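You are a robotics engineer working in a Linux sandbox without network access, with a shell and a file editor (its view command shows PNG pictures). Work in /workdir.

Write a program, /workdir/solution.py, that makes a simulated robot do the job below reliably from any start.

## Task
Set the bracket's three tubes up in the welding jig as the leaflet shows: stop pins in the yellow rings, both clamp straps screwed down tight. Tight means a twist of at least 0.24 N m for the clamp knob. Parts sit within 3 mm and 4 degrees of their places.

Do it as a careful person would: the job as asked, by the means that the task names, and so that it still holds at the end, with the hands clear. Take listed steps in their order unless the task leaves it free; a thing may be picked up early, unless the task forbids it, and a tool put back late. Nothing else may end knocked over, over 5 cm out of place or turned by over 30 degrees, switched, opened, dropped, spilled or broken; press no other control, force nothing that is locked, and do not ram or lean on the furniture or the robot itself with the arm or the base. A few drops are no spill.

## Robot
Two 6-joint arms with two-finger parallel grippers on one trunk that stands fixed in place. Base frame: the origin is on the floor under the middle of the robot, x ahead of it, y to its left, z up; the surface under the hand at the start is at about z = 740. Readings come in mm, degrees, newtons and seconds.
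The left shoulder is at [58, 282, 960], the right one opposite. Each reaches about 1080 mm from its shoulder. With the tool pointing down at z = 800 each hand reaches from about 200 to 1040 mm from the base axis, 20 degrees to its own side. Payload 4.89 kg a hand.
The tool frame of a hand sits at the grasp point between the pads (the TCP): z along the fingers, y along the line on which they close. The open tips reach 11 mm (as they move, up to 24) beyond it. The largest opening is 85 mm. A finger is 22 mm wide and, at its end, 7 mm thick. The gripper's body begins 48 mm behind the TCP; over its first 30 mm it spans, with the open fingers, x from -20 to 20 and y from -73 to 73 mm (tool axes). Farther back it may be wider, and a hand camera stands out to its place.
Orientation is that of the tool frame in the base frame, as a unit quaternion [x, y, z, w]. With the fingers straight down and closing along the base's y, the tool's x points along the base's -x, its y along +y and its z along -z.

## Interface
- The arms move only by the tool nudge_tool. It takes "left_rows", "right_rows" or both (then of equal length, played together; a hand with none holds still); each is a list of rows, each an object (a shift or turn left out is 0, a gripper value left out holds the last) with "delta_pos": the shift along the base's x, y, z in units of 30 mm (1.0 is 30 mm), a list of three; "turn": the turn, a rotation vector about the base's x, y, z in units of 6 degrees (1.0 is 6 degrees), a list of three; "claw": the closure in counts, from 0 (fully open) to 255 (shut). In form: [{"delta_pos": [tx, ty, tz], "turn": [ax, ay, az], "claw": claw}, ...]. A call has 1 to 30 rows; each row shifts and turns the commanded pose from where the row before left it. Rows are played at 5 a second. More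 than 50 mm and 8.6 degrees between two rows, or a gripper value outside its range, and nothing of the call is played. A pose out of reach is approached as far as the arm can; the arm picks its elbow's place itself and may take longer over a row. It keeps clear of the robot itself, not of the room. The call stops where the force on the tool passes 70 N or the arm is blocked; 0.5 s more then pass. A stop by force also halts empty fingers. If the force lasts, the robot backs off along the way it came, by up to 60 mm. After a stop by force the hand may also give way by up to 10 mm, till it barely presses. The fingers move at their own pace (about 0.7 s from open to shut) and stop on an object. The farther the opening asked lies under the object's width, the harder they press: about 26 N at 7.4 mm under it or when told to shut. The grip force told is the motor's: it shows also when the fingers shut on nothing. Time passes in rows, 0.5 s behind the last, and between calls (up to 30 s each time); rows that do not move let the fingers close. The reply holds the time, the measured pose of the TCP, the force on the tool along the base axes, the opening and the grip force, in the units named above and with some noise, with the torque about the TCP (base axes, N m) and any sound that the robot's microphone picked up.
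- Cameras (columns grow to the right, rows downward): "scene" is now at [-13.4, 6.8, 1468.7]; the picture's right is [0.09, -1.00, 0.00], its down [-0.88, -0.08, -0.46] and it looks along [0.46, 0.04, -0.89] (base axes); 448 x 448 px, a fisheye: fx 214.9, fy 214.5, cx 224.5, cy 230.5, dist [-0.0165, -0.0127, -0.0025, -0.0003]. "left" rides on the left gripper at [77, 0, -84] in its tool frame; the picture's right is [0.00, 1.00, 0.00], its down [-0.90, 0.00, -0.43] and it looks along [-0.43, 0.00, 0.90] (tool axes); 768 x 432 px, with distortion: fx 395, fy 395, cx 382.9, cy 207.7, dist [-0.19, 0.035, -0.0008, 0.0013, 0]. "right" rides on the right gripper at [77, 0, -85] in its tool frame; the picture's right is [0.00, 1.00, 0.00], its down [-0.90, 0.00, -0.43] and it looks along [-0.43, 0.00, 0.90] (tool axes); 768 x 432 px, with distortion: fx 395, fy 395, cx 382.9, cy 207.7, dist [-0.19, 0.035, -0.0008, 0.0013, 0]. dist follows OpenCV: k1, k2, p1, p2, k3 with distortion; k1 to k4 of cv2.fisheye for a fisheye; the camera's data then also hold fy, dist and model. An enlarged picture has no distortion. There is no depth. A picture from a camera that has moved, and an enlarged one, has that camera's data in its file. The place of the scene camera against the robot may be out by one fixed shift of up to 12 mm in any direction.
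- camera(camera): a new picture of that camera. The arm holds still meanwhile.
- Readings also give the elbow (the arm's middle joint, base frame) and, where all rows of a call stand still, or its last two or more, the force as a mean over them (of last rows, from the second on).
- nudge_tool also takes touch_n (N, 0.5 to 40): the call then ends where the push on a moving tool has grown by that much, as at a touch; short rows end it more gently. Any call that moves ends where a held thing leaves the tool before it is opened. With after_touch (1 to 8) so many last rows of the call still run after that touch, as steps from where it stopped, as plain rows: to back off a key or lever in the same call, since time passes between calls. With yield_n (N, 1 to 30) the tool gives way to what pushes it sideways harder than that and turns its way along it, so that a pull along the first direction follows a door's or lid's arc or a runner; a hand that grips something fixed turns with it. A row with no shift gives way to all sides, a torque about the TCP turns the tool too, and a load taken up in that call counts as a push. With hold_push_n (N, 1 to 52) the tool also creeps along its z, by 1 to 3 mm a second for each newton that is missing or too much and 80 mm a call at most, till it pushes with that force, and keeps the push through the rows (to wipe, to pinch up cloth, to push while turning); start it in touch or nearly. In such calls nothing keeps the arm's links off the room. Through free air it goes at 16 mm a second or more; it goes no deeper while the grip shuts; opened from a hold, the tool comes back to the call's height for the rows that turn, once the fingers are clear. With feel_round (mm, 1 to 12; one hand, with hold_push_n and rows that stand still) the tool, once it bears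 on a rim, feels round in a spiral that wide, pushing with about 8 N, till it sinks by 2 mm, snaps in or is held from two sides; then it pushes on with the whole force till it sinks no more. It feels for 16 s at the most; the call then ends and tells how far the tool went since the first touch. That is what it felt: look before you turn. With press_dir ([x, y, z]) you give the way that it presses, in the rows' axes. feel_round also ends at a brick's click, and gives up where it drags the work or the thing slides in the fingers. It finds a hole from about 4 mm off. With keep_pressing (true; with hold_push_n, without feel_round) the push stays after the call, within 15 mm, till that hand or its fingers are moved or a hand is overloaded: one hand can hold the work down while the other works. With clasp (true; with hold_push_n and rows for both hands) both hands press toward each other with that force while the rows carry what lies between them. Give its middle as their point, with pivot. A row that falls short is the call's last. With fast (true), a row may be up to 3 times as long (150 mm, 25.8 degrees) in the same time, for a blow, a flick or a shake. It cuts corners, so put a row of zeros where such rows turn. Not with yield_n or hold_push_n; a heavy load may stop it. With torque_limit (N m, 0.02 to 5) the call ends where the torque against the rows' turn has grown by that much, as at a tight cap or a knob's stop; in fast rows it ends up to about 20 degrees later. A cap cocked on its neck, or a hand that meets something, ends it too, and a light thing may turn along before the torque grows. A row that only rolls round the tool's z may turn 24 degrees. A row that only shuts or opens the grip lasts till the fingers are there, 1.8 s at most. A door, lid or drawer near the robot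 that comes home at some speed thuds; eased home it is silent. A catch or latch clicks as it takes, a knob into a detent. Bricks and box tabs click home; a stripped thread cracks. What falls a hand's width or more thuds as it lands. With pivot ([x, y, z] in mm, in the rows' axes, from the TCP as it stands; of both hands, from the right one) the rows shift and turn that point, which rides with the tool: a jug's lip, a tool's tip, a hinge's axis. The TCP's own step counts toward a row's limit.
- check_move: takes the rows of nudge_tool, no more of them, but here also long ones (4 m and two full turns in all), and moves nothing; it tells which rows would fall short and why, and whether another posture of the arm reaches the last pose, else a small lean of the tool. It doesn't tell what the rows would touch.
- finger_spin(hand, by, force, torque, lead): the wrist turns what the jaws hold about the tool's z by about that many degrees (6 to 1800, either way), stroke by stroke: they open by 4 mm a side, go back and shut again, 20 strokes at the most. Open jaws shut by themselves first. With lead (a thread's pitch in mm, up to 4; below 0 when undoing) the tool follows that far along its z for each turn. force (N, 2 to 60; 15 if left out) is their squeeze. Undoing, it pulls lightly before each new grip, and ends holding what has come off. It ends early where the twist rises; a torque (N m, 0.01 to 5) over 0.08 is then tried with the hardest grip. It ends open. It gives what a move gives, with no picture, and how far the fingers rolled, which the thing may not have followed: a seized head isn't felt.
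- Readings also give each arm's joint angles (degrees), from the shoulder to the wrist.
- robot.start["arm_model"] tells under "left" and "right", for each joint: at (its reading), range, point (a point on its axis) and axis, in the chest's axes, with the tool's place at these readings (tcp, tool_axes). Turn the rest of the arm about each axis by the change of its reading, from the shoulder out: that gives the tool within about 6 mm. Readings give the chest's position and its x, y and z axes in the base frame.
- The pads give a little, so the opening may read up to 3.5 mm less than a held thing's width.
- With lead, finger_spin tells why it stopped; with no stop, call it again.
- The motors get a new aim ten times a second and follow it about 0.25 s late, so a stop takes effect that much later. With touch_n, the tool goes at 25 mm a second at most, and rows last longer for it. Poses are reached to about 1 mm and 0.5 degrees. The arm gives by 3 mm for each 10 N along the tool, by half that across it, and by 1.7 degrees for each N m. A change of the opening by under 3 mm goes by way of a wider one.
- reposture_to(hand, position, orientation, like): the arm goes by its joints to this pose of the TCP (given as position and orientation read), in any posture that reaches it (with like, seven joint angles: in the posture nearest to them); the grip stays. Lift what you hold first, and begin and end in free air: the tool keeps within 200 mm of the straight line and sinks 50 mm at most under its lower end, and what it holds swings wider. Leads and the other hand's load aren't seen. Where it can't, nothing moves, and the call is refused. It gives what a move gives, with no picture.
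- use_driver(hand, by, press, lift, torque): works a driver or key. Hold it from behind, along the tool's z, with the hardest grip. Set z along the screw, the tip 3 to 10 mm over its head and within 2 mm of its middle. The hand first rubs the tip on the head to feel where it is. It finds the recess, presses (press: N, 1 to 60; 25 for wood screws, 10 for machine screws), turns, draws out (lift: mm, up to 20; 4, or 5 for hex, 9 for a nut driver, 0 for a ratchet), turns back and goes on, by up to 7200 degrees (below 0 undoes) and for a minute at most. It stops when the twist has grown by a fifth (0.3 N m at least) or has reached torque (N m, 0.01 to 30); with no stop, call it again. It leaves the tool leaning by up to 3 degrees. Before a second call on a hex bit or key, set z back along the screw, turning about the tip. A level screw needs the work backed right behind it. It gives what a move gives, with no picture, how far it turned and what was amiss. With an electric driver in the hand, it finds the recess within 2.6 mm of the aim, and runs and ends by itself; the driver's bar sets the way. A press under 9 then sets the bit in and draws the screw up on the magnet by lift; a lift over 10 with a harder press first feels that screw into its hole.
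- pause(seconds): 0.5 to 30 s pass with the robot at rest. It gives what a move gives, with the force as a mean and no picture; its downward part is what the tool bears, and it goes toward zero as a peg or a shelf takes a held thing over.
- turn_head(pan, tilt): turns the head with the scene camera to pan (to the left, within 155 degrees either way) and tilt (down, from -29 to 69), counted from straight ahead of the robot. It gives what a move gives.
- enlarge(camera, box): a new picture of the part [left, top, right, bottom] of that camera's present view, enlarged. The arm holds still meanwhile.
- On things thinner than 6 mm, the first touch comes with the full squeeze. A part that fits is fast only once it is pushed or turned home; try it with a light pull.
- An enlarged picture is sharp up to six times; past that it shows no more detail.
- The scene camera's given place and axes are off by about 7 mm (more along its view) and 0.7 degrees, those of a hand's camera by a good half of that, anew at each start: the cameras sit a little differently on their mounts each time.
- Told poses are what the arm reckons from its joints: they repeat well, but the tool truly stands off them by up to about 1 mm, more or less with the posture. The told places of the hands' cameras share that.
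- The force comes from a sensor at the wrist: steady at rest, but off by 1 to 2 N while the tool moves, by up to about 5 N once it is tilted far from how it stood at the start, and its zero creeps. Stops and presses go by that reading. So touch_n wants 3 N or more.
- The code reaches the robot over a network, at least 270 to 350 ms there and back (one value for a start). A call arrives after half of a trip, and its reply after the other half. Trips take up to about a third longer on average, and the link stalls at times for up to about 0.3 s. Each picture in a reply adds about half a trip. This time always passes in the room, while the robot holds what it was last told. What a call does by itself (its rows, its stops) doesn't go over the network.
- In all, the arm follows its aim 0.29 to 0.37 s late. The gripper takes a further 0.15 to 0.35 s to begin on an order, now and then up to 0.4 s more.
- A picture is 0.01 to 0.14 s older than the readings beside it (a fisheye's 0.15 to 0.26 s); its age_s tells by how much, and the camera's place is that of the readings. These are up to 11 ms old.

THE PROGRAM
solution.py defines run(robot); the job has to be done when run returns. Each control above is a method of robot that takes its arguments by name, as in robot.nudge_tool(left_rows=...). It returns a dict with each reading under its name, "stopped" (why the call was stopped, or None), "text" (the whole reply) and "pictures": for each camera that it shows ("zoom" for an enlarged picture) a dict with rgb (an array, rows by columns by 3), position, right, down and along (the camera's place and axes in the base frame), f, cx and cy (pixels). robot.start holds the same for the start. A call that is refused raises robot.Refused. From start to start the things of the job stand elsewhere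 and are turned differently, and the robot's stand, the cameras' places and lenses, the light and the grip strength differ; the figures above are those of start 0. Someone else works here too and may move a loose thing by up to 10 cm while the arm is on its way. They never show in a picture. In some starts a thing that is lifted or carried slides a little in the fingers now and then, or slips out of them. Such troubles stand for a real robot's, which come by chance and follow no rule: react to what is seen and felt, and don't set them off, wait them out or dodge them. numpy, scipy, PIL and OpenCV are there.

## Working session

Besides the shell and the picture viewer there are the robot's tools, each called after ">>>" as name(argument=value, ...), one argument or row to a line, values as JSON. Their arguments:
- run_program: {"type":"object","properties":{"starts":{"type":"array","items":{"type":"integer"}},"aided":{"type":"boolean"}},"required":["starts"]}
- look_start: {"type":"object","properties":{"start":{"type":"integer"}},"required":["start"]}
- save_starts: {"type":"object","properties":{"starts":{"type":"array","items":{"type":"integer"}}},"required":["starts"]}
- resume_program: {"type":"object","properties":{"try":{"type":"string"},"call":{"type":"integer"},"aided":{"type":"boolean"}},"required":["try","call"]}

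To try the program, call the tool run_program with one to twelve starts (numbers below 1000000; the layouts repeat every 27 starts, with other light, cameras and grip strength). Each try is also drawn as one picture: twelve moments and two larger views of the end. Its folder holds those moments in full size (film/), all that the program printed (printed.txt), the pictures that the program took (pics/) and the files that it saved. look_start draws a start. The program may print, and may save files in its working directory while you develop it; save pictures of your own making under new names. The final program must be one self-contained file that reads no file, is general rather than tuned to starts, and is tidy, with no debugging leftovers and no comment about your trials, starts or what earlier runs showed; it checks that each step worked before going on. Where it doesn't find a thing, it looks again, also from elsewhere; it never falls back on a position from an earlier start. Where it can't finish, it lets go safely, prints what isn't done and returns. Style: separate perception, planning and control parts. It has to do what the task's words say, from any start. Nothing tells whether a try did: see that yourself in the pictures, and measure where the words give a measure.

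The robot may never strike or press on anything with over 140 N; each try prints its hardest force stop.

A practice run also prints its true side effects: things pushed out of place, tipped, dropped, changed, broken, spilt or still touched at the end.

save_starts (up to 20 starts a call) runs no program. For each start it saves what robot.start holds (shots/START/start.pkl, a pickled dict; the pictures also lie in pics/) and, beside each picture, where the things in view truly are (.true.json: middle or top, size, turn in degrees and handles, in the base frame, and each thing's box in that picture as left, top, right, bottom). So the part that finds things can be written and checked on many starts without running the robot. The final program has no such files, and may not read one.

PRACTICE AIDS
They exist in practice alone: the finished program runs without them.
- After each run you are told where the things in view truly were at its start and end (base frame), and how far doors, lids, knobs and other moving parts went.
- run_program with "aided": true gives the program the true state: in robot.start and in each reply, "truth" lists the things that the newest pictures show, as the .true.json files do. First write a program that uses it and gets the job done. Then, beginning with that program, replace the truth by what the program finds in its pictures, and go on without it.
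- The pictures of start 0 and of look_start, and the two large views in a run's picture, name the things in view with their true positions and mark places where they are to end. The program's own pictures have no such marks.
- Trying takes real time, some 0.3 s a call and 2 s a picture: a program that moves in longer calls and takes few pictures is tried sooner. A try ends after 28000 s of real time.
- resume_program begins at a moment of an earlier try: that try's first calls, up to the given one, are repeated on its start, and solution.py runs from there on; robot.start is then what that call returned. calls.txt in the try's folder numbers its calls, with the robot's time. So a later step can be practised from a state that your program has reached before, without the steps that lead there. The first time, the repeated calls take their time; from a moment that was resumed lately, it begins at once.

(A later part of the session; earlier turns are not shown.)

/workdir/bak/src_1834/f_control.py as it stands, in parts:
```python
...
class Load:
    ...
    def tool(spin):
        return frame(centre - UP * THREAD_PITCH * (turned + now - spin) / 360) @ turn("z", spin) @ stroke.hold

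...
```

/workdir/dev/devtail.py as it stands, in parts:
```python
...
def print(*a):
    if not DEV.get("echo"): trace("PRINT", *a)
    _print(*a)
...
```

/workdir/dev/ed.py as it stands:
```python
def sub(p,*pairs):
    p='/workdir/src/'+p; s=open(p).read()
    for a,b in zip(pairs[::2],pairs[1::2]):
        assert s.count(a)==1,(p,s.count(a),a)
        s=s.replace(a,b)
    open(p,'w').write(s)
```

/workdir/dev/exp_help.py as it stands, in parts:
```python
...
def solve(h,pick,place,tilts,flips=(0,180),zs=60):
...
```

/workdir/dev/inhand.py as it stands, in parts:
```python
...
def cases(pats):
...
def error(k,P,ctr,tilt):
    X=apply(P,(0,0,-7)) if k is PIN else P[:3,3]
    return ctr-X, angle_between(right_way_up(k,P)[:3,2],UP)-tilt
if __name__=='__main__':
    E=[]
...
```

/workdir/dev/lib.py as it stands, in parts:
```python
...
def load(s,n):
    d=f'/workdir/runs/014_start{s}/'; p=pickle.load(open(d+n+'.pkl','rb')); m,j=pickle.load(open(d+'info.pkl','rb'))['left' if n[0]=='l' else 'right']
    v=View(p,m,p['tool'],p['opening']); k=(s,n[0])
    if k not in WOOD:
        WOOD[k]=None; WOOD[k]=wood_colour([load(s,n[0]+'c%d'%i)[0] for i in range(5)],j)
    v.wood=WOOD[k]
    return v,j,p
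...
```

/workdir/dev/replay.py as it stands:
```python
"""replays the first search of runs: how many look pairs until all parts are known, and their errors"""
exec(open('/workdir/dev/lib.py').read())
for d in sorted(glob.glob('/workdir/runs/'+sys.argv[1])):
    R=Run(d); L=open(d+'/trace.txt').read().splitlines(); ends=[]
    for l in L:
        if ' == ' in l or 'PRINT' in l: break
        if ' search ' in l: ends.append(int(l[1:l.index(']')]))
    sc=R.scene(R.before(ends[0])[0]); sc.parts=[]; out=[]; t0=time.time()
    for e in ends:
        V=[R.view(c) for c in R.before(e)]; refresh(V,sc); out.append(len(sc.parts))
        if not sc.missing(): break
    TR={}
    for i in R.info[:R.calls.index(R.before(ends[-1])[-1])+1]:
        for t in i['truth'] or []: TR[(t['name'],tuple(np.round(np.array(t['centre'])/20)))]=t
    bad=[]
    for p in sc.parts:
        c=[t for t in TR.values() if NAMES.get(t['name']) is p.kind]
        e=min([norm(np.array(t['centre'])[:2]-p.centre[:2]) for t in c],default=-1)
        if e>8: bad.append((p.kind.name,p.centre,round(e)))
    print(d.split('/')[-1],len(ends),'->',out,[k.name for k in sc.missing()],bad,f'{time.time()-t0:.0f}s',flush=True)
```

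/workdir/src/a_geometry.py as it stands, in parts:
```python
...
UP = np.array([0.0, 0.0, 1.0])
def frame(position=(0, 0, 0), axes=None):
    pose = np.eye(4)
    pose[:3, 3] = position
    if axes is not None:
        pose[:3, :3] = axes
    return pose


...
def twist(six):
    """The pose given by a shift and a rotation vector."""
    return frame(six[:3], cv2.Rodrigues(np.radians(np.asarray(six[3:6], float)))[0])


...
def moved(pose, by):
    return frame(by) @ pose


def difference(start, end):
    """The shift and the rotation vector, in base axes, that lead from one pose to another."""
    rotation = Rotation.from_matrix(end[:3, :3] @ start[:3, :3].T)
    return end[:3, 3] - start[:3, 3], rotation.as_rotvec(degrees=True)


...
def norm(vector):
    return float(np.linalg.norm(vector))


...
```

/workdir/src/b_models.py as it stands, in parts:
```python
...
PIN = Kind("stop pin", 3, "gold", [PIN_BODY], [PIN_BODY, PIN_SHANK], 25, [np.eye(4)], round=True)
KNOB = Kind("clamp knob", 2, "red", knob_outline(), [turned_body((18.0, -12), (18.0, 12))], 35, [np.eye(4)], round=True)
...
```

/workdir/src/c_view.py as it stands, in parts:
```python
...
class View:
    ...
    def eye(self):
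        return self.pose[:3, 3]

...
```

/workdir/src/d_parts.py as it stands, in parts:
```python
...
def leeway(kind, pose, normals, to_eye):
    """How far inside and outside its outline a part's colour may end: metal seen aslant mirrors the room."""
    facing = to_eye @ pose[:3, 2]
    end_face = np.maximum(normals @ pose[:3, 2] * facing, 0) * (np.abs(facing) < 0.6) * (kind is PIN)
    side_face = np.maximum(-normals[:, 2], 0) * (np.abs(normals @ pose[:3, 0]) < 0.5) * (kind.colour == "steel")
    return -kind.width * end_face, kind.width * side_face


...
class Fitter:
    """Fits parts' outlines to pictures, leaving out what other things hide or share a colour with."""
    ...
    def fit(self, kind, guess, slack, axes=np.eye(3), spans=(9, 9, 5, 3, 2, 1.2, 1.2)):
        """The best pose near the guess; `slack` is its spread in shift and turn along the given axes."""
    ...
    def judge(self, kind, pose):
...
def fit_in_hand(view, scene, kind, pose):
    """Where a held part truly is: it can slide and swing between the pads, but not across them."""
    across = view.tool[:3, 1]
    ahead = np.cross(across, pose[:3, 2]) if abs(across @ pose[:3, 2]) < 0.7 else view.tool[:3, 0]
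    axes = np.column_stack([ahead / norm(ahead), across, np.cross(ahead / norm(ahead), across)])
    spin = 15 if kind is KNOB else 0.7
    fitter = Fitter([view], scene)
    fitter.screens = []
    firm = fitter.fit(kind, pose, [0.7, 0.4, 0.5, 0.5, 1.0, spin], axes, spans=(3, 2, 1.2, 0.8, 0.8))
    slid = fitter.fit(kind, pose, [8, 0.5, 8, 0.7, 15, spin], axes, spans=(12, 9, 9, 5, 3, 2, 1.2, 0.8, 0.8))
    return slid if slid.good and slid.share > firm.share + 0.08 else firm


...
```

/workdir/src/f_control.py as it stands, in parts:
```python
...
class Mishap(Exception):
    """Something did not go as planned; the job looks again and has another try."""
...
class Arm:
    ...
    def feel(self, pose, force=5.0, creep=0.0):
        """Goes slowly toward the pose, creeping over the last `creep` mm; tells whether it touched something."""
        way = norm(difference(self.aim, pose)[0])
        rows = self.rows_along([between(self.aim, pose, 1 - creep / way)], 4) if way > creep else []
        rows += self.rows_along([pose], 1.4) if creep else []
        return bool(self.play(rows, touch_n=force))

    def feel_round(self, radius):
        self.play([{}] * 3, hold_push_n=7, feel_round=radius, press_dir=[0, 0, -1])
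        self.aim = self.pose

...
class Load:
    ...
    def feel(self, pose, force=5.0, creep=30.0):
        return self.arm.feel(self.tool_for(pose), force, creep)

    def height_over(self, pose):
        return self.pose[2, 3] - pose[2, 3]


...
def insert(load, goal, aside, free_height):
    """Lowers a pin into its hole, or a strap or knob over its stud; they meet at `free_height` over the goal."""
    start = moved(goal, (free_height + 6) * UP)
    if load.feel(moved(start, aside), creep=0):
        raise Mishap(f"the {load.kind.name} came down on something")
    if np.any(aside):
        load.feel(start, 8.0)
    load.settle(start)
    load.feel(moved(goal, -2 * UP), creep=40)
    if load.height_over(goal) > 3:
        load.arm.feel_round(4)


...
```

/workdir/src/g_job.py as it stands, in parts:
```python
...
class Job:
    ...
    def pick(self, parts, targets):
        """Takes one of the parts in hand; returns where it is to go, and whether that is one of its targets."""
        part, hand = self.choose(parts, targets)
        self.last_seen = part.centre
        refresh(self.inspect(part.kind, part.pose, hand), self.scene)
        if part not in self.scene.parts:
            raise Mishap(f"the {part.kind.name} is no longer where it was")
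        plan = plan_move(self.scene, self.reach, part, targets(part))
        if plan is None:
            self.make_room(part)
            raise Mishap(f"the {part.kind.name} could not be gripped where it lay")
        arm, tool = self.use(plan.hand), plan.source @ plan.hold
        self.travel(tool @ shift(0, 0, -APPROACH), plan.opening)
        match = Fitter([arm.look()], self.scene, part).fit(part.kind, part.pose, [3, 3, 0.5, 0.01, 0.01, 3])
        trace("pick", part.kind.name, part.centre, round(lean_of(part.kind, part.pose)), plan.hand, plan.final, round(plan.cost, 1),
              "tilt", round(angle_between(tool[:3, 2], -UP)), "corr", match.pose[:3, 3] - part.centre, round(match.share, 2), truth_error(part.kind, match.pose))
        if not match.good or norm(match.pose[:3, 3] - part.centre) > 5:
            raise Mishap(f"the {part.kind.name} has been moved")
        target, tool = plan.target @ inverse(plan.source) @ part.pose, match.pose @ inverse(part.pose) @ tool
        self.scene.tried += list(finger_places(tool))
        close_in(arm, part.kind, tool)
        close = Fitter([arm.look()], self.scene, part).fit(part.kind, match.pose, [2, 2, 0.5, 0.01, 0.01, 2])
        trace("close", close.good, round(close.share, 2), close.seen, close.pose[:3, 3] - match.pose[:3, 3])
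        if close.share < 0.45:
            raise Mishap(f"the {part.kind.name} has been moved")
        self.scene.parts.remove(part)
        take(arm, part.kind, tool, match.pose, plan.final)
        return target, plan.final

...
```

```bash
cd /workdir && grep -n "\[21[0-9]\]\|\[22[0-9]\]" runs/020_start21/trace.txt | cut -c1-200; cat > dev/ih2.py <<'E'
exec(open('/workdir/dev/inhand.py').read().split("if __name__")[0])
SW=float(sys.argv[1])
def fit7(self, kind, guess, slack, axes=np.eye(3), spans=(9, 9, 5, 3, 2, 1.2, 1.2)):
    basis = np.kron(np.eye(2), axes)
    prior = np.zeros((7,7)); prior[:6,:6] = basis @ np.diag(1 / np.square(slack)) @ basis.T; prior[6,6]=1/SW**2
    pose = guess
    for span in spans:
        information, pull = prior.copy(), prior @ np.r_[np.concatenate(difference(pose, guess)),0]
        for view in self.views:
            edges = self.edges(kind, pose, view, span)
            rows = np.column_stack([edges.normals, np.radians(np.cross(edges.points - pose[:3, 3], edges.normals)), np.ones(len(edges.pixel))])
            trust = np.where(edges.crossed, 1, 0.3 * (span > 4)) * np.where(edges.offsets, 1, 0.1)
            weights = trust * edges.lengths / 8 / ((0.3 * span + 0.3 * edges.pixel) ** 2 + edges.offsets ** 2)
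            information += (rows.T * weights) @ rows
            pull += rows.T @ (weights * edges.offsets)
        step = np.linalg.solve(information, pull)
        pose = frame(pose[:3, 3] + step[:3], twist(step)[:3, :3] @ pose[:3, :3])
    return self.judge(kind, pose)
Fitter.fit=fit7
def leeway(kind, pose, normals, to_eye):
    facing = to_eye @ pose[:3, 2]
    end_face = np.maximum(normals @ pose[:3, 2] * facing, 0) * (np.abs(facing) < 0.6) * kind.round
    side_face = np.maximum(-normals[:, 2], 0) * (np.abs(normals @ pose[:3, 0]) < 0.5) * (kind.colour == "steel")
    return -kind.width * end_face, kind.width * side_face
def variants(view, scene, kind, pose):
    across = view.tool[:3, 1]
    ahead = np.cross(across, pose[:3, 2]) if abs(across @ pose[:3, 2]) < 0.7 else view.tool[:3, 0]
    axes = np.column_stack([ahead / norm(ahead), across, np.cross(ahead / norm(ahead), across)])
    spin = 15 if kind is KNOB else 0.7
    fitter = Fitter([view], scene); fitter.screens = []
    long=(12, 9, 9, 5, 3, 2, 1.2, 0.8, 0.8)
    return [fitter.fit(kind, pose, [0.7, 0.4, 0.5, 0.5, 1.0, spin], axes, spans=(3, 2, 1.2, 0.8, 0.8)),
            fitter.fit(kind, pose, [1.0, 0.4, 8, 0.5, 1.0, spin], axes, spans=long),
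            fitter.fit(kind, pose, [8, 0.5, 8, 0.7, 15, spin], axes, spans=long)]
out=[]
for name,v,sc,k,P,ctr,tilt in cases(['018*','019*','020*','021*','022*','023*']):
    M=variants(v,sc,k,P)
    out.append((name,k.name,np.r_[error(k,P,ctr,tilt)],[(m.good,m.share,np.r_[error(k,m.pose,ctr,tilt)]) for m in M]))
pickle.dump(out,open(f'/tmp/ih_{SW}.pkl','wb'))
E
(python dev/ih2.py 0.001 & python dev/ih2.py 0.3; wait); cat > dev/ih3.py <<'E'
import pickle,sys,numpy as np
np.set_printoptions(suppress=True,linewidth=200,precision=1)
for sw in sys.argv[1:]:
    out=pickle.load(open(f'/tmp/ih_{sw}.pkl','rb')); print('swell',sw)
    for j in range(3):
        E=np.array([o[3][j][2] for o in out]); print('  variant',j,'median',np.median(np.abs(E),0).round(2).tolist(),'p90',np.percentile(np.abs(E),90,0).round(2).tolist())
    for name,k,e0,M in out:
        if max(M[1][1],M[2][1])>M[0][1]+0.06 or np.linalg.norm(e0[:3])>3.2: print(f'  {name:17s}{k[-6:]:7s}',e0,' | '.join(f'{int(g)} {s:.2f} {e}' for g,s,e in M))
E
python dev/ih3.py 0.001 0.3
```

```text
41:[210] pick clamp strap [ 692.7 -308.3  753.7] 13 right True 1.6 tilt 13 corr [ 0.3 -0.8  0.2] 0.97 TRUE-this [-0.   1.1 -0.9] yaw 0 tilt 10
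42:[213] close True 0.93 [25.  83.1 24.9 83.4] [-0.1  0.1 -0.2]
43:[217] in hand True 0.92 [-0.2 -0.8 -0. ] [ 0.1  0.4 -0.1] jig [ 0.5 -0.7  0.6] TRUE-this [-0.5  1.2 -0.8] yaw 0 tilt 14
44:[224] STOP stopped in row 3 (right hand): it sank and bears again, or is held from two sides; the commanded pose is now the measured one
45:[224] placed [-0.9 -0.7  2.4] [-1.1 -0.7  1.3]
swell 0.001
  variant 0 median [0.55, 0.47, 0.37, 0.38] p90 [1.46, 1.22, 1.11, 0.8]
  variant 1 median [0.58, 0.45, 0.5, 0.35] p90 [1.44, 1.23, 1.54, 0.79]
  variant 2 median [0.64, 0.53, 0.64, 0.58] p90 [1.67, 1.43, 1.7, 2.13]
  018_start6:177   brace   [-0.   0.7 -0.6  0.1] 1 0.80 [-0.7  0.2 -0.6  0.2] | 1 0.86 [-0.2 -0.3  0.1  0.2] | 1 0.83 [-1.1  0.5  0.   0.8]
  019_start12:205  op pin  [-0.5  0.7  0.7  0.2] 1 0.86 [-0.5  1.1  0.8  0.4] | 1 0.89 [-0.9  0.9  2.3  0.2] | 1 1.00 [-2.1 -0.1  2.5  4.8]
  019_start13:229  op pin  [0.6 0.5 0.3 0.1] 1 0.86 [1.  0.4 0.4 0.3] | 1 0.92 [0.6 0.  2.4 0.1] | 1 0.99 [ 0.1 -0.7  1.5  3.6]
  019_start15:59   op pin  [ 0.4  0.9 -4.  -0.7] 0 0.63 [ 0.7  1.  -3.8 -0.7] | 1 1.00 [ 0.5  0.8 -1.  -0.7] | 1 1.00 [ 1.1  1.2 -1.6  1.2]
  019_start15:110  g tube  [-0.3 -0.9 -2.9 -0.8] 1 0.71 [-0.5 -0.9 -2.5 -0.1] | 1 0.78 [ 0.1 -0.9  1.2  0.1] | 1 0.82 [ 0.2 -1.4  1.3  0.3]
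  019_start15:136  g tube  [-0.7  0.8 -1.5  0.2] 1 0.91 [-0.6  0.8 -1.6  0.2] | 1 0.94 [-0.6  0.8 -1.8  0.3] | 1 0.97 [-0.6  0.6 -1.9  1.2]
  020_start14:132  g tube  [-0.1 -0.1  0.3  0.3] 1 0.64 [ 0.1 -0.1  0.7  0.6] | 1 0.76 [-0.7 -0.1  4.   0.2] | 1 0.83 [-0.8  1.8  4.3  0.9]
  020_start21:273  p knob  [-0.4 -0.6  0.  -0.7] 1 0.81 [-0.4  0.1  0.1 -0.6] | 1 0.83 [-0.6  0.1  0.4 -0.6] | 1 0.88 [-0.4  0.3  0.2 -0.3]
  020_start8:86    op pin  [-2.3 -2.  -1.1  0.3] 1 1.00 [-2.1 -1.6 -1.1  0.4] | 1 1.00 [-2.  -1.5 -1.2  0.3] | 1 1.00 [-1.7 -1.1 -1.6  0.7]
  020_start8:230    strap  [-2.4 -0.7 -2.3 -1.7] 1 0.99 [-1.5 -0.6 -1.6 -0.9] | 1 0.99 [-1.8 -0.7 -1.  -0.5] | 1 0.99 [-1.9 -0.7 -0.9 -0.3]
  021_start25:324  p knob  [-1.5 -0.3 -2.9 -0.9] 1 0.77 [-0.1  0.  -2.2 -0.9] | 1 0.84 [-1.5 -0.2  0.7 -0.9] | 1 0.84 [-1.5 -0.2  0.7 -0.9]
  021_start9:87    op pin  [-0.9 -0.4 -3.2  0.3] 1 0.93 [-0.1 -0.  -2.9  0.7] | 1 1.00 [-0.6 -0.3 -0.9  0.5] | 1 1.00 [-0.2 -0.1 -1.3  0.5]
  023_start13:91   op pin  [ 0.2 -0.   1.5 -0.7] 1 0.89 [ 1.  -0.1  1.7 -0.7] | 1 0.94 [ 0.1  0.2  4.9 -0.9] | 1 1.00 [0.3 0.1 0.1 4.3]
  023_start13:401  p knob  [-3.  -1.1 -3.5 -0.9] 0 0.02 [-3.  -1.1 -3.5 -0.9] | 1 0.97 [-1.4 -0.6  1.5 -0.8] | 1 0.98 [-0.4 -0.2  0.5 -0. ]
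  023_start17:170  g tube  [ -0.4   1.2 -16.5   0.1] 0 0.45 [  0.5   1.2 -16.2   0.3] | 1 0.93 [-0.8  1.5  0.5  0.5] | 1 0.96 [-0.8  8.1  1.2  1.1]
  023_start17:235  brace   [-38.7  39.8  -0.6   0.2] 0 0.54 [-39.   39.7  -0.9   0.6] | 0 0.54 [-38.9  39.6  -2.8   0.1] | 0 0.58 [-33.1  33.6  -3.4   1.2]
  023_start17:240  brace   [-37.9  37.2  14.7 -17.8] 0 0.32 [-38.1  37.   14.6 -17.6] | 0 0.42 [-37.9  37.2   6.3 -17.6] | 0 0.53 [-30.3  29.5  14.3   1.1]
  023_start17:264  brace   [ 0.2  0.9 -3.2  0.5] 1 0.89 [ 0.7  0.2 -3.   0.3] | 1 0.93 [ 0.8 -0.1 -1.1  0.9] | 1 0.93 [ 1.  -0.3 -1.3  1.3]
  023_start17:269  brace   [ 0.3 -0.6 -3.5  0.4] 1 0.91 [ 0.  -0.5 -3.   1. ] | 1 0.92 [ 0.1 -0.5 -1.4  0.4] | 1 0.92 [ 0.  -0.4 -1.5  0.6]
  023_start18:448  p knob  [ 0.7 -0.3 -0.9  0.2] 1 0.79 [ 0.9 -0.4 -0.5  0.3] | 1 0.85 [ 0.3 -0.3  0.3  0.7] | 1 0.75 [-2.2  0.3  2.1  8.5]
swell 0.3
  variant 0 median [0.56, 0.47, 0.32, 0.35] p90 [1.57, 1.23, 1.09, 0.8]
  variant 1 median [0.58, 0.44, 0.51, 0.36] p90 [1.41, 1.2, 1.56, 0.8]
  variant 2 median [0.63, 0.49, 0.63, 0.59] p90 [1.61, 1.39, 1.76, 2.21]
  019_start12:205  op pin  [-0.5  0.7  0.7  0.2] 1 0.85 [-0.6  1.1  0.8  0.3] | 1 0.88 [-0.8  0.9  2.   0.2] | 1 1.00 [-2.  -0.1  2.3  4.8]
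  019_start13:229  op pin  [0.6 0.5 0.3 0.1] 1 0.87 [0.9 0.3 0.3 0.2] | 1 0.91 [0.6 0.1 2.  0.1] | 1 0.99 [ 0.1 -0.7  1.5  3.6]
  019_start15:59   op pin  [ 0.4  0.9 -4.  -0.7] 0 0.63 [ 0.7  1.  -3.8 -0.7] | 1 1.00 [ 0.5  0.8 -1.  -0.7] | 1 1.00 [ 1.2  1.3 -1.7  1.1]
  019_start15:110  g tube  [-0.3 -0.9 -2.9 -0.8] 1 0.67 [-0.3 -0.9 -2.7 -0.7] | 1 0.80 [ 0.1 -0.9  0.7  0.1] | 1 0.80 [ 0.1 -1.3  1.   0.3]
  020_start14:132  g tube  [-0.1 -0.1  0.3  0.3] 1 0.62 [-0.1 -0.1  0.5  0.1] | 1 0.74 [-0.7 -0.1  3.3  0.2] | 1 0.73 [-0.8  1.9  3.7  0.8]
  020_start8:86    op pin  [-2.3 -2.  -1.1  0.3] 1 1.00 [-2.2 -1.7 -1.   0.3] | 1 1.00 [-2.3 -1.7 -1.   0.3] | 1 1.00 [-1.8 -1.2 -1.5  0.7]
  020_start8:230    strap  [-2.4 -0.7 -2.3 -1.7] 1 0.99 [-1.2 -0.6 -1.9 -0.9] | 1 0.99 [-1.7 -0.6 -1.2 -0.6] | 1 0.99 [-1.7 -0.6 -1.2 -0.5]
  021_start25:324  p knob  [-1.5 -0.3 -2.9 -0.9] 1 0.80 [ 0.1  0.1 -2.2 -0.9] | 1 0.84 [-1.4 -0.2  0.6 -0.9] | 1 0.84 [-1.2 -0.1  0.3 -0.9]
  021_start9:87    op pin  [-0.9 -0.4 -3.2  0.3] 1 0.90 [-0.2 -0.1 -2.9  0.6] | 1 1.00 [-0.7 -0.4 -0.8  0.4] | 1 1.00 [-0.  -0.1 -1.5  0.4]
  023_start13:91   op pin  [ 0.2 -0.   1.5 -0.7] 1 0.90 [ 1.  -0.1  1.7 -0.8] | 1 0.94 [ 0.2  0.1  4.4 -0.9] | 1 1.00 [0.2 0.1 0.3 4.3]
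  023_start13:401  p knob  [-3.  -1.1 -3.5 -0.9] 0 0.02 [-2.9 -1.1 -3.5 -0.9] | 1 0.94 [-2.4 -0.9  2.7 -0.9] | 1 0.98 [-0.3 -0.2  0.4 -0. ]
  023_start17:170  g tube  [ -0.4   1.2 -16.5   0.1] 0 0.40 [  0.2   1.2 -16.4   0.1] | 1 0.95 [-0.9  1.3 -0.8  0.8] | 1 0.97 [-0.9  5.  -0.4  1.2]
  023_start17:235  brace   [-38.7  39.8  -0.6   0.2] 0 0.53 [-38.9  39.6  -0.6   0. ] | 0 0.54 [-38.9  39.6  -2.4   0.2] | 0 0.59 [-33.5  33.9  -2.4   0.8]
  023_start17:240  brace   [-37.9  37.2  14.7 -17.8] 0 0.32 [-38.   37.   14.7 -17.7] | 0 0.41 [-37.9  37.2   7.2 -17.7] | 0 0.52 [-30.6  29.8  14.8   1.1]
  023_start17:264  brace   [ 0.2  0.9 -3.2  0.5] 1 0.89 [ 0.7  0.2 -3.   0.2] | 1 0.94 [ 0.5  0.2 -0.1  0.7] | 1 0.93 [ 1.1 -0.4 -1.6  1.4]
  023_start17:269  brace   [ 0.3 -0.6 -3.5  0.4] 1 0.91 [ 0.4 -0.8 -3.4  0.6] | 1 0.91 [ 0.2 -0.6 -1.8  0.4] | 1 0.92 [ 0.  -0.5 -1.6  0.6]
  023_start18:448  p knob  [ 0.7 -0.3 -0.9  0.2] 1 0.80 [ 1.  -0.5 -0.4  0.3] | 1 0.86 [ 0.5 -0.4  0.4  0.5] | 1 0.67 [-0.5 -0.1  1.4  7.8]
```

```bash
cd /workdir && for d in runs/01[89]* runs/02*; do grep -B1 "close False\|close True 0\.[0-7]" $d/trace.txt | grep -v '^--' | cut -c1-120 | paste - - | sed "s|^|$(basename $d) |"; done | cut -c1-230; grep -h "in hand" runs/01[89]*/trace.txt runs/02*/trace.txt | awk '{print $4,$5}' | sort | uniq -c | head -20
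```

```text
018_start0 [197] pick stop pin [ 828.  -242.8  752.5] 0 right False 13.3 tilt 0 corr [ 0.4 -0.6 -0.1] 0.82 TRUE-this [-1.   0.8  0.	[200] close False 0.74 [37.6 18.5 36.9 23.3] [-0.6 -0.3  0.1]
018_start0 [213] pick stop pin [ 695.4 -199.5  752.5] 0 right True 12.5 tilt 50 corr [-0.2 -0.2 -0.1] 0.99 TRUE-this [-0.7  0.2 -0.	[216] close False 0.78 [38.  22.  36.4 21.9] [-0.4 -0.  -0.1]
018_start11 [67] pick stop pin [ 947.1 -174.   771.5] 0 right True 8.3 tilt 40 corr [ 0.4  0.1 -0.1] 0.98 TRUE-this [ 0.5 -0.1  0. ]	[70] close False 0.8 [37.8 21.4 37.8 22.1] [ 0.7  0.1 -0.1]
018_start4 [239] pick clamp strap [ 697.4 -374.1  750.8] 36 right False 13.7 tilt 0 corr [ 0.6 -0.1 -0.1] 1.0 TRUE-this [-1.   0.2 	[242] close False 0.0 [23.1 84.5 26.  80. ] [0. 0. 0.]
018_start6 [81] pick stop pin [1014.  -118.9  771.4] 0 right True 3.8 tilt 30 corr [ 0.9  0.2 -0.1] 0.99 TRUE-this [-0.9 -0.3  0.1]	[84] close False 0.81 [37.5 21.7 37.5 22.5] [ 0.2 -0.   0. ]
018_start6 [211] pick stop pin [ 863.5 -158.5  752.4] 0 right False 13.1 tilt 0 corr [-0.4  0.2 -0.1] 0.81 TRUE-this [-0.5 -0.7 -0.	[214] close False 0.71 [37.4 18.5 37.4 23.4] [ 0.1 -0.3 -0.1]
018_start6 [228] pick stop pin [643.8 -68.5 752.4] 0 right True 11.6 tilt 50 corr [-0.4  0.5 -0.1] 1.0 TRUE-this [ 0.1 -1.  -0.3] y	[232] close False 0.83 [37.4 22.6 37.3 21.8] [-0.  -0.1 -0.1]
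019_start23 [119] pick long tube [935.7 222.1 752.1] 0 left True 18.0 tilt 30 corr [ 0.4  0.3 -0.3] 1.0 TRUE-this [-0.2 -0.4  0.7] y	[122] close False 0.0 [24.  89.3  0.  89.3] [0. 0. 0.]
021_start10 [126] pick short tube [917.2 374.1 752.7] 0 left True 2.0 tilt 0 corr [0.1 0.2 0. ] 0.99 TRUE-this [ 0.7  0.7 -0.3] yaw 	[129] close False 0.0 [  0.  108.9   0.  109. ] [0. 0. 0.]
021_start16 [123] pick short tube [978.  477.  752.3] 0 left True 7.8 tilt 20 corr [-0.4 -1.3  0. ] 1.0 TRUE-this [0.4 2.3 0.2] yaw 	[126] close False 0.0 [ 0.  92.1 24.  92.1] [0. 0. 0.]
021_start24 [193] pick stop pin [ 847.6 -413.2  753. ] 0 right True 13.8 tilt 40 corr [ 0.6  0.5 -0.3] 0.96 TRUE-this [-0.8  0.2 -0.	[197] close True 0.77 [28.6 13.  28.5 19.5] [ 0.7  0.4 -0.1]
023_start13 [270] pick stop pin [709.  146.9 752.5] 0 left False 17.2 tilt 15 corr [ 0.1 -0.4 -0.1] 0.95 TRUE-this [-0.   0.8  0.1] 	[273] close True 0.74 [34.7 18.4 37.5 25.5] [-0.1  0.3 -0.1]
023_start17 [228] pick brace [ 651.9 -116.7  752.3] 0 left True 2.4 tilt 0 corr [0.5 0.2 0.4] 0.94 TRUE-this [-1.4 -0.5 -0.2] yaw -0	[231] close False 0.54 [ 10.6  77.5  33.7 106.3] [ 2.5  0.7 -0.1]
023_start17 [452] pick clamp knob [ 681.3 -430.4  751.8] 0 right False 22.2 tilt 35 corr [ 1.  -0.3 -0.1] 0.91 TRUE-this [-1.3  0.7 	[455] close True 0.7 [31.3 33.1 29.9 24.9] [ 0.5 -0.2 -0.1]
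023_start18 [441] pick clamp knob [643.8 190.8 757.4] 0 left True 8.8 tilt 50 corr [ 0.4  2.1 -0.2] 0.94 TRUE-this [-0.2 -0.9  0.3] 	[444] close False 0.6 [29.8 35.4 29.5 24. ] [-0.3  0.2 -0.1]
023_start6 [90] pick stop pin [615.6 -30.7 752.4] 0 left True 10.4 tilt 40 corr [ 1.1 -0.3 -0.3] 0.94 TRUE-this [-1.6 -0.1  0.4] ya	[93] close False 0.71 [25.1 16.3 28.1 19.5] [ 1.  -0.1  0.2]
      1 False 0.32
      1 False 0.54
      1 False 0.57
      1 False 0.6
      1 False 0.69
      1 True 0.66
      1 True 0.67
      2 True 0.73
      1 True 0.74
      1 True 0.75
      2 True 0.77
      2 True 0.78
      1 True 0.79
      3 True 0.81
      1 True 0.82
      4 True 0.83
      5 True 0.84
      4 True 0.85
      5 True 0.86
      5 True 0.87
```

```bash
cd /workdir && python - <<'E'
exec(open('dev/ed.py').read())
sub('d_parts.py',
'''(np.abs(facing) < 0.6) * (kind is PIN)''','''(np.abs(facing) < 0.6) * kind.round''',
'''"""How far inside and outside its outline a part's colour may end: metal seen aslant mirrors the room."""''',
'''"""How far inside and outside its outline a part's colour may end: a face seen aslant mirrors the room."""''',
'''    """Where a held part truly is: it can slide and swing between the pads, but not across them."""
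''','''    """Where a held part truly is. It may have sagged between the pads, or even swung; that takes more evidence."""
''',
'''    spin = 15 if kind is KNOB else 0.7
''','''    spin, wide = 15 if kind is KNOB else 0.7, (12, 9, 9, 5, 3, 2, 1.2, 0.8, 0.8)
''',
'''    slid = fitter.fit(kind, pose, [8, 0.5, 8, 0.7, 15, spin], axes, spans=(12, 9, 9, 5, 3, 2, 1.2, 0.8, 0.8))
    return slid if slid.good and slid.share > firm.share + 0.08 else firm
''','''    sagged = fitter.fit(kind, pose, [1.0, 0.4, 8, 0.5, 1.0, spin], axes, spans=wide)
    swung = fitter.fit(kind, pose, [8, 0.5, 8, 0.7, 15, spin], axes, spans=wide)
    options = [(firm.share, firm), (sagged.good * sagged.share - 0.08, sagged), (swung.good * swung.share - 0.22, swung)]
    return max(options, key=lambda option: option[0])[1]
''')
sub('f_control.py',
'''    load.feel(moved(goal, -2 * UP), creep=40)
    if load.height_over(goal) > 3:
        load.arm.feel_round(4)
''','''    load.feel(moved(goal, -6 * UP), creep=44)
    if load.height_over(goal) > 3:
        load.arm.feel_round(4)
    if load.height_over(goal) < -5 or norm((load.pose - goal)[:2, 3]) > 6:
        raise Mishap(f"the {load.kind.name} missed its seat")
''')
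sub('g_job.py',
'''        if close.share < 0.45:
''','''        if close.share < 0.45 or not (close.good or part.kind.round):
''')
E
(python dev/inhand.py '019*' '020*' > /tmp/a.txt &  python dev/inhand.py '021*' '022*' '023*' > /tmp/b.txt; wait); cat /tmp/a.txt /tmp/b.txt | awk '{print}' | cut -c1-140; (python dev/replay.py '023_*' & python dev/replay.py '021_*'; wait); python dev/build.py
```

```text
019_start12:282 clamp knob True 0.9 before [-2.   0.2  0.5] -1.0 after [-2.1  0.6  0.5] -1.0
019_start15:59 stop pin True 1.0 before [ 0.4  0.9 -4. ] -0.7 after [ 0.5  0.8 -1. ] -0.7
019_start15:110 long tube True 0.71 before [-0.3 -0.9 -2.9] -0.8 after [-0.5 -0.9 -2.5] -0.1
019_start23:307 clamp strap True 1.0 before [-0.3  0.7  0.4] -2.7 after [-0.5 -0.1  0.4] -2.7
020_start14:132 long tube True 0.76 before [-0.1 -0.1  0.3] 0.3 after [-0.7 -0.1  4. ] 0.2
020_start14:223 stop pin True 0.96 before [-0.6  0.5  2.1] -0.8 after [-0.6  0.7  2.2] -0.8
020_start14:304 clamp knob True 0.92 before [-2.2 -1.2  0.4] -0.7 after [-2.3 -1.   0.2] -0.6
020_start21:217 clamp strap True 0.92 before [-0.7  0.4 -0.8] -13.6 after [-0.5  1.2 -0.8] -13.3
020_start5:169 brace True 0.95 before [ 0.3 -1.2 -0.7] 0.1 after [ 0.9 -1.9 -0.9] 0.6
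020_start5:284 clamp knob True 0.98 before [-1.8 -0.6  1. ] -0.8 after [-2.2 -0.5  0.5] -0.5
020_start8:58 stop pin True 0.99 before [-2.3 -1.1 -1.5] 0.1 after [-2.1 -0.8 -1.3] 0.1
020_start8:86 stop pin True 1.0 before [-2.3 -2.  -1.1] 0.3 after [-2.1 -1.6 -1.1] 0.4
020_start8:204 stop pin True 1.0 before [-1.8 -1.1 -0.9] -0.9 after [-1.9 -0.7 -0.9] -0.7
020_start8:230 clamp strap True 0.99 before [-2.4 -0.7 -2.3] -1.7 after [-1.5 -0.6 -1.6] -0.9
020_start8:287 clamp knob True 0.97 before [-1.9 -0.9 -0.6] -0.8 after [-2.2 -1.  -0.8] -0.7
136 median abs [0.61, 0.46, 0.41, 0.34] p95 [1.93, 1.43, 1.52, 0.93]
021_start22:54 stop pin True 0.98 before [-1.4 -1.4 -0.2] 0.1 after [-1.6 -1.6 -0.5] 0.3
021_start25:221 clamp strap True 0.99 before [-1.6  1.5 -1.6] 0.1 after [-0.8  0.9 -0.7] 0.9
021_start25:294 clamp strap True 1.0 before [-1.3  1.2 -1.8] -2.8 after [-1.5  0.6 -1.5] -2.7
021_start25:324 clamp knob True 0.77 before [-1.5 -0.3 -2.9] -0.9 after [-0.1  0.  -2.2] -0.9
021_start9:87 stop pin True 0.93 before [-0.9 -0.4 -3.2] 0.3 after [-0.1 -0.  -2.9] 0.7
023_start13:98 stop pin True 0.99 before [-0.6 -0.1  0. ] -9.7 after [-1.5  0.2 -0.1] -10.0
023_start13:401 clamp knob True 0.97 before [-3.  -1.1 -3.5] -0.9 after [-1.4 -0.6  1.5] -0.8
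023_start17:170 long tube True 0.93 before [ -0.4   1.2 -16.5] 0.1 after [-0.8  1.5  0.5] 0.5
023_start17:235 brace False 0.54 before [-38.7  39.8  -0.6] 0.2 after [-39.   39.7  -0.9] 0.6
023_start17:240 brace False 0.32 before [-37.9  37.2  14.7] -17.8 after [-38.1  37.   14.6] -17.6
023_start17:264 brace True 0.89 before [ 0.2  0.9 -3.2] 0.5 after [ 0.7  0.2 -3. ] 0.3
023_start17:269 brace True 0.91 before [ 0.3 -0.6 -3.5] 0.4 after [ 0.  -0.5 -3. ] 1.0
023_start18:175 long tube True 0.74 before [-0.2 -1.6  1.1] 0.3 after [-0.1 -1.6  1.5] 0.4
023_start18:270 stop pin True 0.96 before [-0.7 -0.9  2.6] -0.8 after [-0.6 -1.   2.8] -0.7
134 median abs [0.52, 0.47, 0.34, 0.4] p95 [1.54, 1.6, 1.8, 0.91]
023_start13 3 -> [5, 5, 10] [] [] 6s
021_start10 2 -> [8, 10] [] [('clamp strap', array([ 756.5, -364.2,  763.3]), 15)] 7s
023_start17 1 -> [10] [] [] 4s
021_start16 2 -> [9, 10] [] [] 5s
023_start18 3 -> [7, 9, 10] [] [] 8s
021_start22 3 -> [8, 9, 10] [] [] 7s
023_start6 3 -> [8, 9, 10] [] [] 7s
021_start24 3 -> [5, 7, 10] [] [] 6s
021_start25 3 -> [4, 4, 10] [] [] 5s
021_start4 3 -> [6, 8, 10] [] [] 7s
021_start7 2 -> [6, 10] [] [] 6s
021_start9 4 -> [7, 8, 9, 10] [] [] 9s
2065 lines
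```

```bash
cd /workdir && (python dev/pl.py $(seq 0 13) > /tmp/a.txt & python dev/pl.py $(seq 14 26) > /tmp/b.txt; wait); cat /tmp/a.txt /tmp/b.txt | cut -c1-260
```

```text
0 [863 -50] 49s pin:r c1 t10/10 pin:r c2 t20/20 long:r c7 t30/30 short:l c4 t20/20 brace:l c3 t10/10 pin:r* c17 t0/0 pin:r c12 t50/40 strap:r c1 t0/0 strap:r c8 t10/10 knob:r c0 t0/0 [r 0 330] knob:r c0 t0/0 [r 0 330]
1 [813 -50] 2s pin:r c1 t10/10 pin:r c1 t10/10 long:r c3 t0/0 short:l c2 t0/0 brace:l c3 t0/0 pin:r c4 t20/20 strap:r c1 t0/0 strap:r c1 t0/0 knob:r c0 t0/0 [r 0 330] knob:r c0 t0/0 [l 0 330]
2 [813   0] 2s pin:r c1 t10/10 pin:r c0 t0/0 long:l c4 t20/20 short:l c2 t0/0 brace:l c2 t0/0 pin:r c4 t20/20 strap:r c1 t0/0 strap:r c2 t0/0 knob:r c0 t0/0 [r 0 324] knob:l c0 t0/0 [r 0 330]
3 [813   0] 3s pin:r c1 t10/10 pin:r c0 t0/0 long:l c4 t20/20 short:l c2 t0/0 brace:l c2 t0/0 pin:r c6 t30/30 strap:r c1 t0/0 strap:r c4 t0/0 knob:r c0 t0/0 [r 0 324] knob:r c0 t0/0 [r 0 330]
4 [813 -50] 10s pin:r c1 t10/10 pin:r c0 t0/0 long:r c4 t10/10 short:l c2 t0/0 brace:l c4 t0/0 pin:r c1 t0/0 strap:r c1 t0/0 strap:r* c7 t0/55 strap:r c7 t55/0 knob:r c0 t0/0 [r 0 330] knob:r c1 t0/0 [l 0 330]
5 [813  50] 4s pin:r c1 t10/10 pin:r c2 t20/20 long:l c3 t10/10 short:l c2 t0/0 brace:l c2 t0/0 pin:r c8 t40/40 strap:r c4 t0/0 strap:l c8 t10/10 knob:r c0 t0/0 [r 0 330] knob:r c0 t0/0 [l 0 330]
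6 [813  50] 5s pin:r c1 t10/10 pin:r c4 t30/30 long:l c3 t10/10 short:l c2 t0/0 brace:l c2 t0/0 pin:l c13 t50/40 strap:r c1 t11/0 strap:r c5 t0/0 knob:r c0 t0/0 [r 0 330] knob:r c0 t0/0 [l 0 330]
7 [813 -50] 3s pin:r c1 t10/10 pin:r c0 t0/0 long:l c6 t30/30 short:l c2 t0/0 brace:l c2 t0/0 pin:r c4 t20/20 strap:r c1 t0/0 strap:r c4 t0/0 knob:r c0 t0/0 [r 0 330] knob:r c0 t0/0 [l 0 330]
8 [863 100] 2s pin:r c4 t30/30 pin:r c4 t20/20 long:l c5 t20/20 short:l c4 t20/20 brace:l c2 t0/0 pin:r c4 t20/20 strap:r c1 t10/10 strap:r c2 t10/10 knob:r c1 t10/10 [r 10 90] knob:r c1 t10/10 [l 0 330]
9 [813  50] 5s pin:r c1 t10/10 pin:r c1 t10/10 long:l c3 t10/10 short:l c2 t0/0 brace:l c2 t0/0 pin:r c2 t0/0 strap:r c4 t0/0 strap:r c4 t0/0 knob:r c0 t0/0 [r 0 330] knob:r c1 t0/0 [l 0 330]
10 [813 -50] 9s pin:r c1 t10/10 pin:r c0 t0/0 long:r c5 t20/20 short:l c2 t0/0 brace:l c2 t0/0 pin:r c2 t0/0 strap:r c2 t0/0 strap:r* c7 t0/55 strap:r c7 t55/0 knob:r c0 t0/0 [r 0 330] knob:r c1 t0/0 [l 0 330]
11 [913 100] 3s pin:l c7 t30/30 pin:r c7 t30/30 long:l c18 t20/22 short:l c2 t0/0 brace:l c3 t10/10 pin:r c6 t30/30 strap:r c3 t20/20 strap:l c7 t10/10 knob:r c2 t20/20 [r 25 84] knob:r c3 t20/20 [l 0 330]
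12 [813 100] 13s pin:r c2 t20/20 pin:r c3 t20/20 long:l c2 t0/0 short:l c2 t0/0 brace:l c2 t0/0 pin:r* c14 t0/0 pin:r c13 t50/40 strap:r c1 t0/0 strap:r c2 t0/0 knob:r c0 t0/0 [r 0 324] knob:r c0 t0/0 [l 0 330]
13 [863  50] 1s pin:r c2 t20/20 pin:r c2 t20/20 long:l c8 t30/30 short:l c2 t0/0 brace:l c2 t0/0 pin:r c12 t40/40 strap:r c1 t10/10 strap:r c1 t0/0 knob:r c1 t10/10 [r 5 120] knob:r c0 t0/0 [l 0 330]
14 [863  50] 5s pin:r c2 t20/20 pin:r c2 t20/20 long:l c8 t30/30 short:l c2 t0/0 brace:l c2 t0/0 pin:l c12 t50/40 strap:r c2 t10/10 strap:r c5 t0/0 knob:r c1 t10/10 [r 5 120] knob:r c0 t0/0 [l 0 330]
15 [863  50] 1s pin:r c2 t20/20 pin:l c1 t10/10 long:l c8 t30/30 short:l c2 t0/0 brace:l c2 t0/0 pin:r c3 t10/10 strap:r c2 t10/10 strap:r c2 t0/10 knob:r c1 t10/10 [r 5 120] knob:r c3 t20/20 [l 0 330]
16 [813 100] 4s pin:l c1 t10/10 pin:r c3 t20/20 long:l c2 t0/0 short:l c11 t30/30 brace:l c2 t0/0 pin:l c6 t30/30 strap:r c1 t0/0 strap:r c4 t0/0 knob:r c0 t0/0 [r 0 324] knob:l c0 t0/0 [l 0 330]
17 [813   0] 5s pin:r c1 t10/10 pin:r c1 t10/10 long:l c4 t20/20 short:l c2 t0/0 brace:l c2 t0/0 pin:r c4 t20/20 strap:r c1 t0/0 strap:r c5 t10/10 knob:r c0 t0/0 [r 0 324] knob:r c0 t0/0 [r 0 330]
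18 [813 -50] 3s pin:r c1 t10/10 pin:r c0 t0/0 long:l c6 t30/30 short:l c3 t10/10 brace:l c2 t0/0 pin:r c1 t0/0 strap:r c1 t0/0 strap:r c4 t0/0 knob:r c0 t0/0 [r 0 330] knob:r c0 t0/0 [l 0 330]
19 [813   0] 2s pin:r c1 t10/10 pin:r c0 t0/0 long:l c4 t20/20 short:l c2 t0/0 brace:l c2 t0/0 pin:r c1 t0/0 strap:r c1 t0/0 strap:r c1 t0/0 knob:r c0 t0/0 [r 0 324] knob:r c0 t0/0 [r 0 330]
20 [813   0] 4s pin:r c1 t10/10 pin:r c2 t20/20 long:l c4 t20/20 short:l c2 t0/0 brace:l c2 t0/0 pin:r c12 t50/40 strap:r c1 t0/0 strap:r c1 t0/0 knob:r c0 t0/0 [r 0 324] knob:r c5 t30/30 [r 0 330]
21 [813   0] 2s pin:r c1 t10/10 pin:r c0 t0/0 long:l c4 t20/20 short:l c3 t10/10 brace:l c2 t0/0 pin:r c3 t10/10 strap:r c1 t0/10 strap:r c2 t0/0 knob:r c0 t0/0 [r 0 324] knob:r c3 t20/20 [r 0 330]
22 [813  50] 7s pin:r c1 t10/10 pin:r c1 t10/10 long:l c3 t10/10 short:l c2 t0/0 brace:l c2 t0/0 pin:r c4 t20/20 strap:r c4 t0/0 strap:r c9 t0/0 knob:r c0 t0/0 [r 0 330] knob:r c1 t10/10 [l 0 330]
23 [863 -50] 1s pin:r c1 t10/10 pin:r c1 t0/0 long:l c18 t30/31 short:l c2 t0/0 brace:l c3 t10/10 pin:r c7 t30/30 strap:r c1 t0/0 strap:r c1 t1/10 knob:r c0 t0/0 [r 0 330] knob:r c1 t10/10 [r 0 330]
24 [863 -50] 7s pin:r c1 t10/10 pin:r c1 t0/0 long:r c11 t40/40 short:l c2 t0/0 brace:l c2 t10/10 pin:r c4 t10/10 strap:r c1 t0/0 strap:r* c7 t0/55 strap:r c7 t55/0 knob:r c0 t0/0 [r 0 330] knob:r c14 t40/40 [r 0 330]
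25 [863   0] 10s pin:r c2 t20/20 pin:r c1 t10/10 long:l c12 t40/40 short:l c2 t0/0 brace:l c3 t0/0 pin:r c3 t10/10 strap:r c1 t0/0 strap:r* c7 t0/55 strap:r c7 t55/0 knob:r c1 t0/0 [r 0 324] knob:r c0 t0/0 [l 0 330]
26 [863  50] 2s pin:r c2 t20/20 pin:r c2 t20/20 long:l c8 t30/30 short:l c2 t0/0 brace:l c2 t0/0 pin:r c6 t20/20 strap:r c1 t10/10 strap:r c1 t0/0 knob:r c1 t10/10 [r 5 120] knob:r c7 t30/30 [l 0 330]
```

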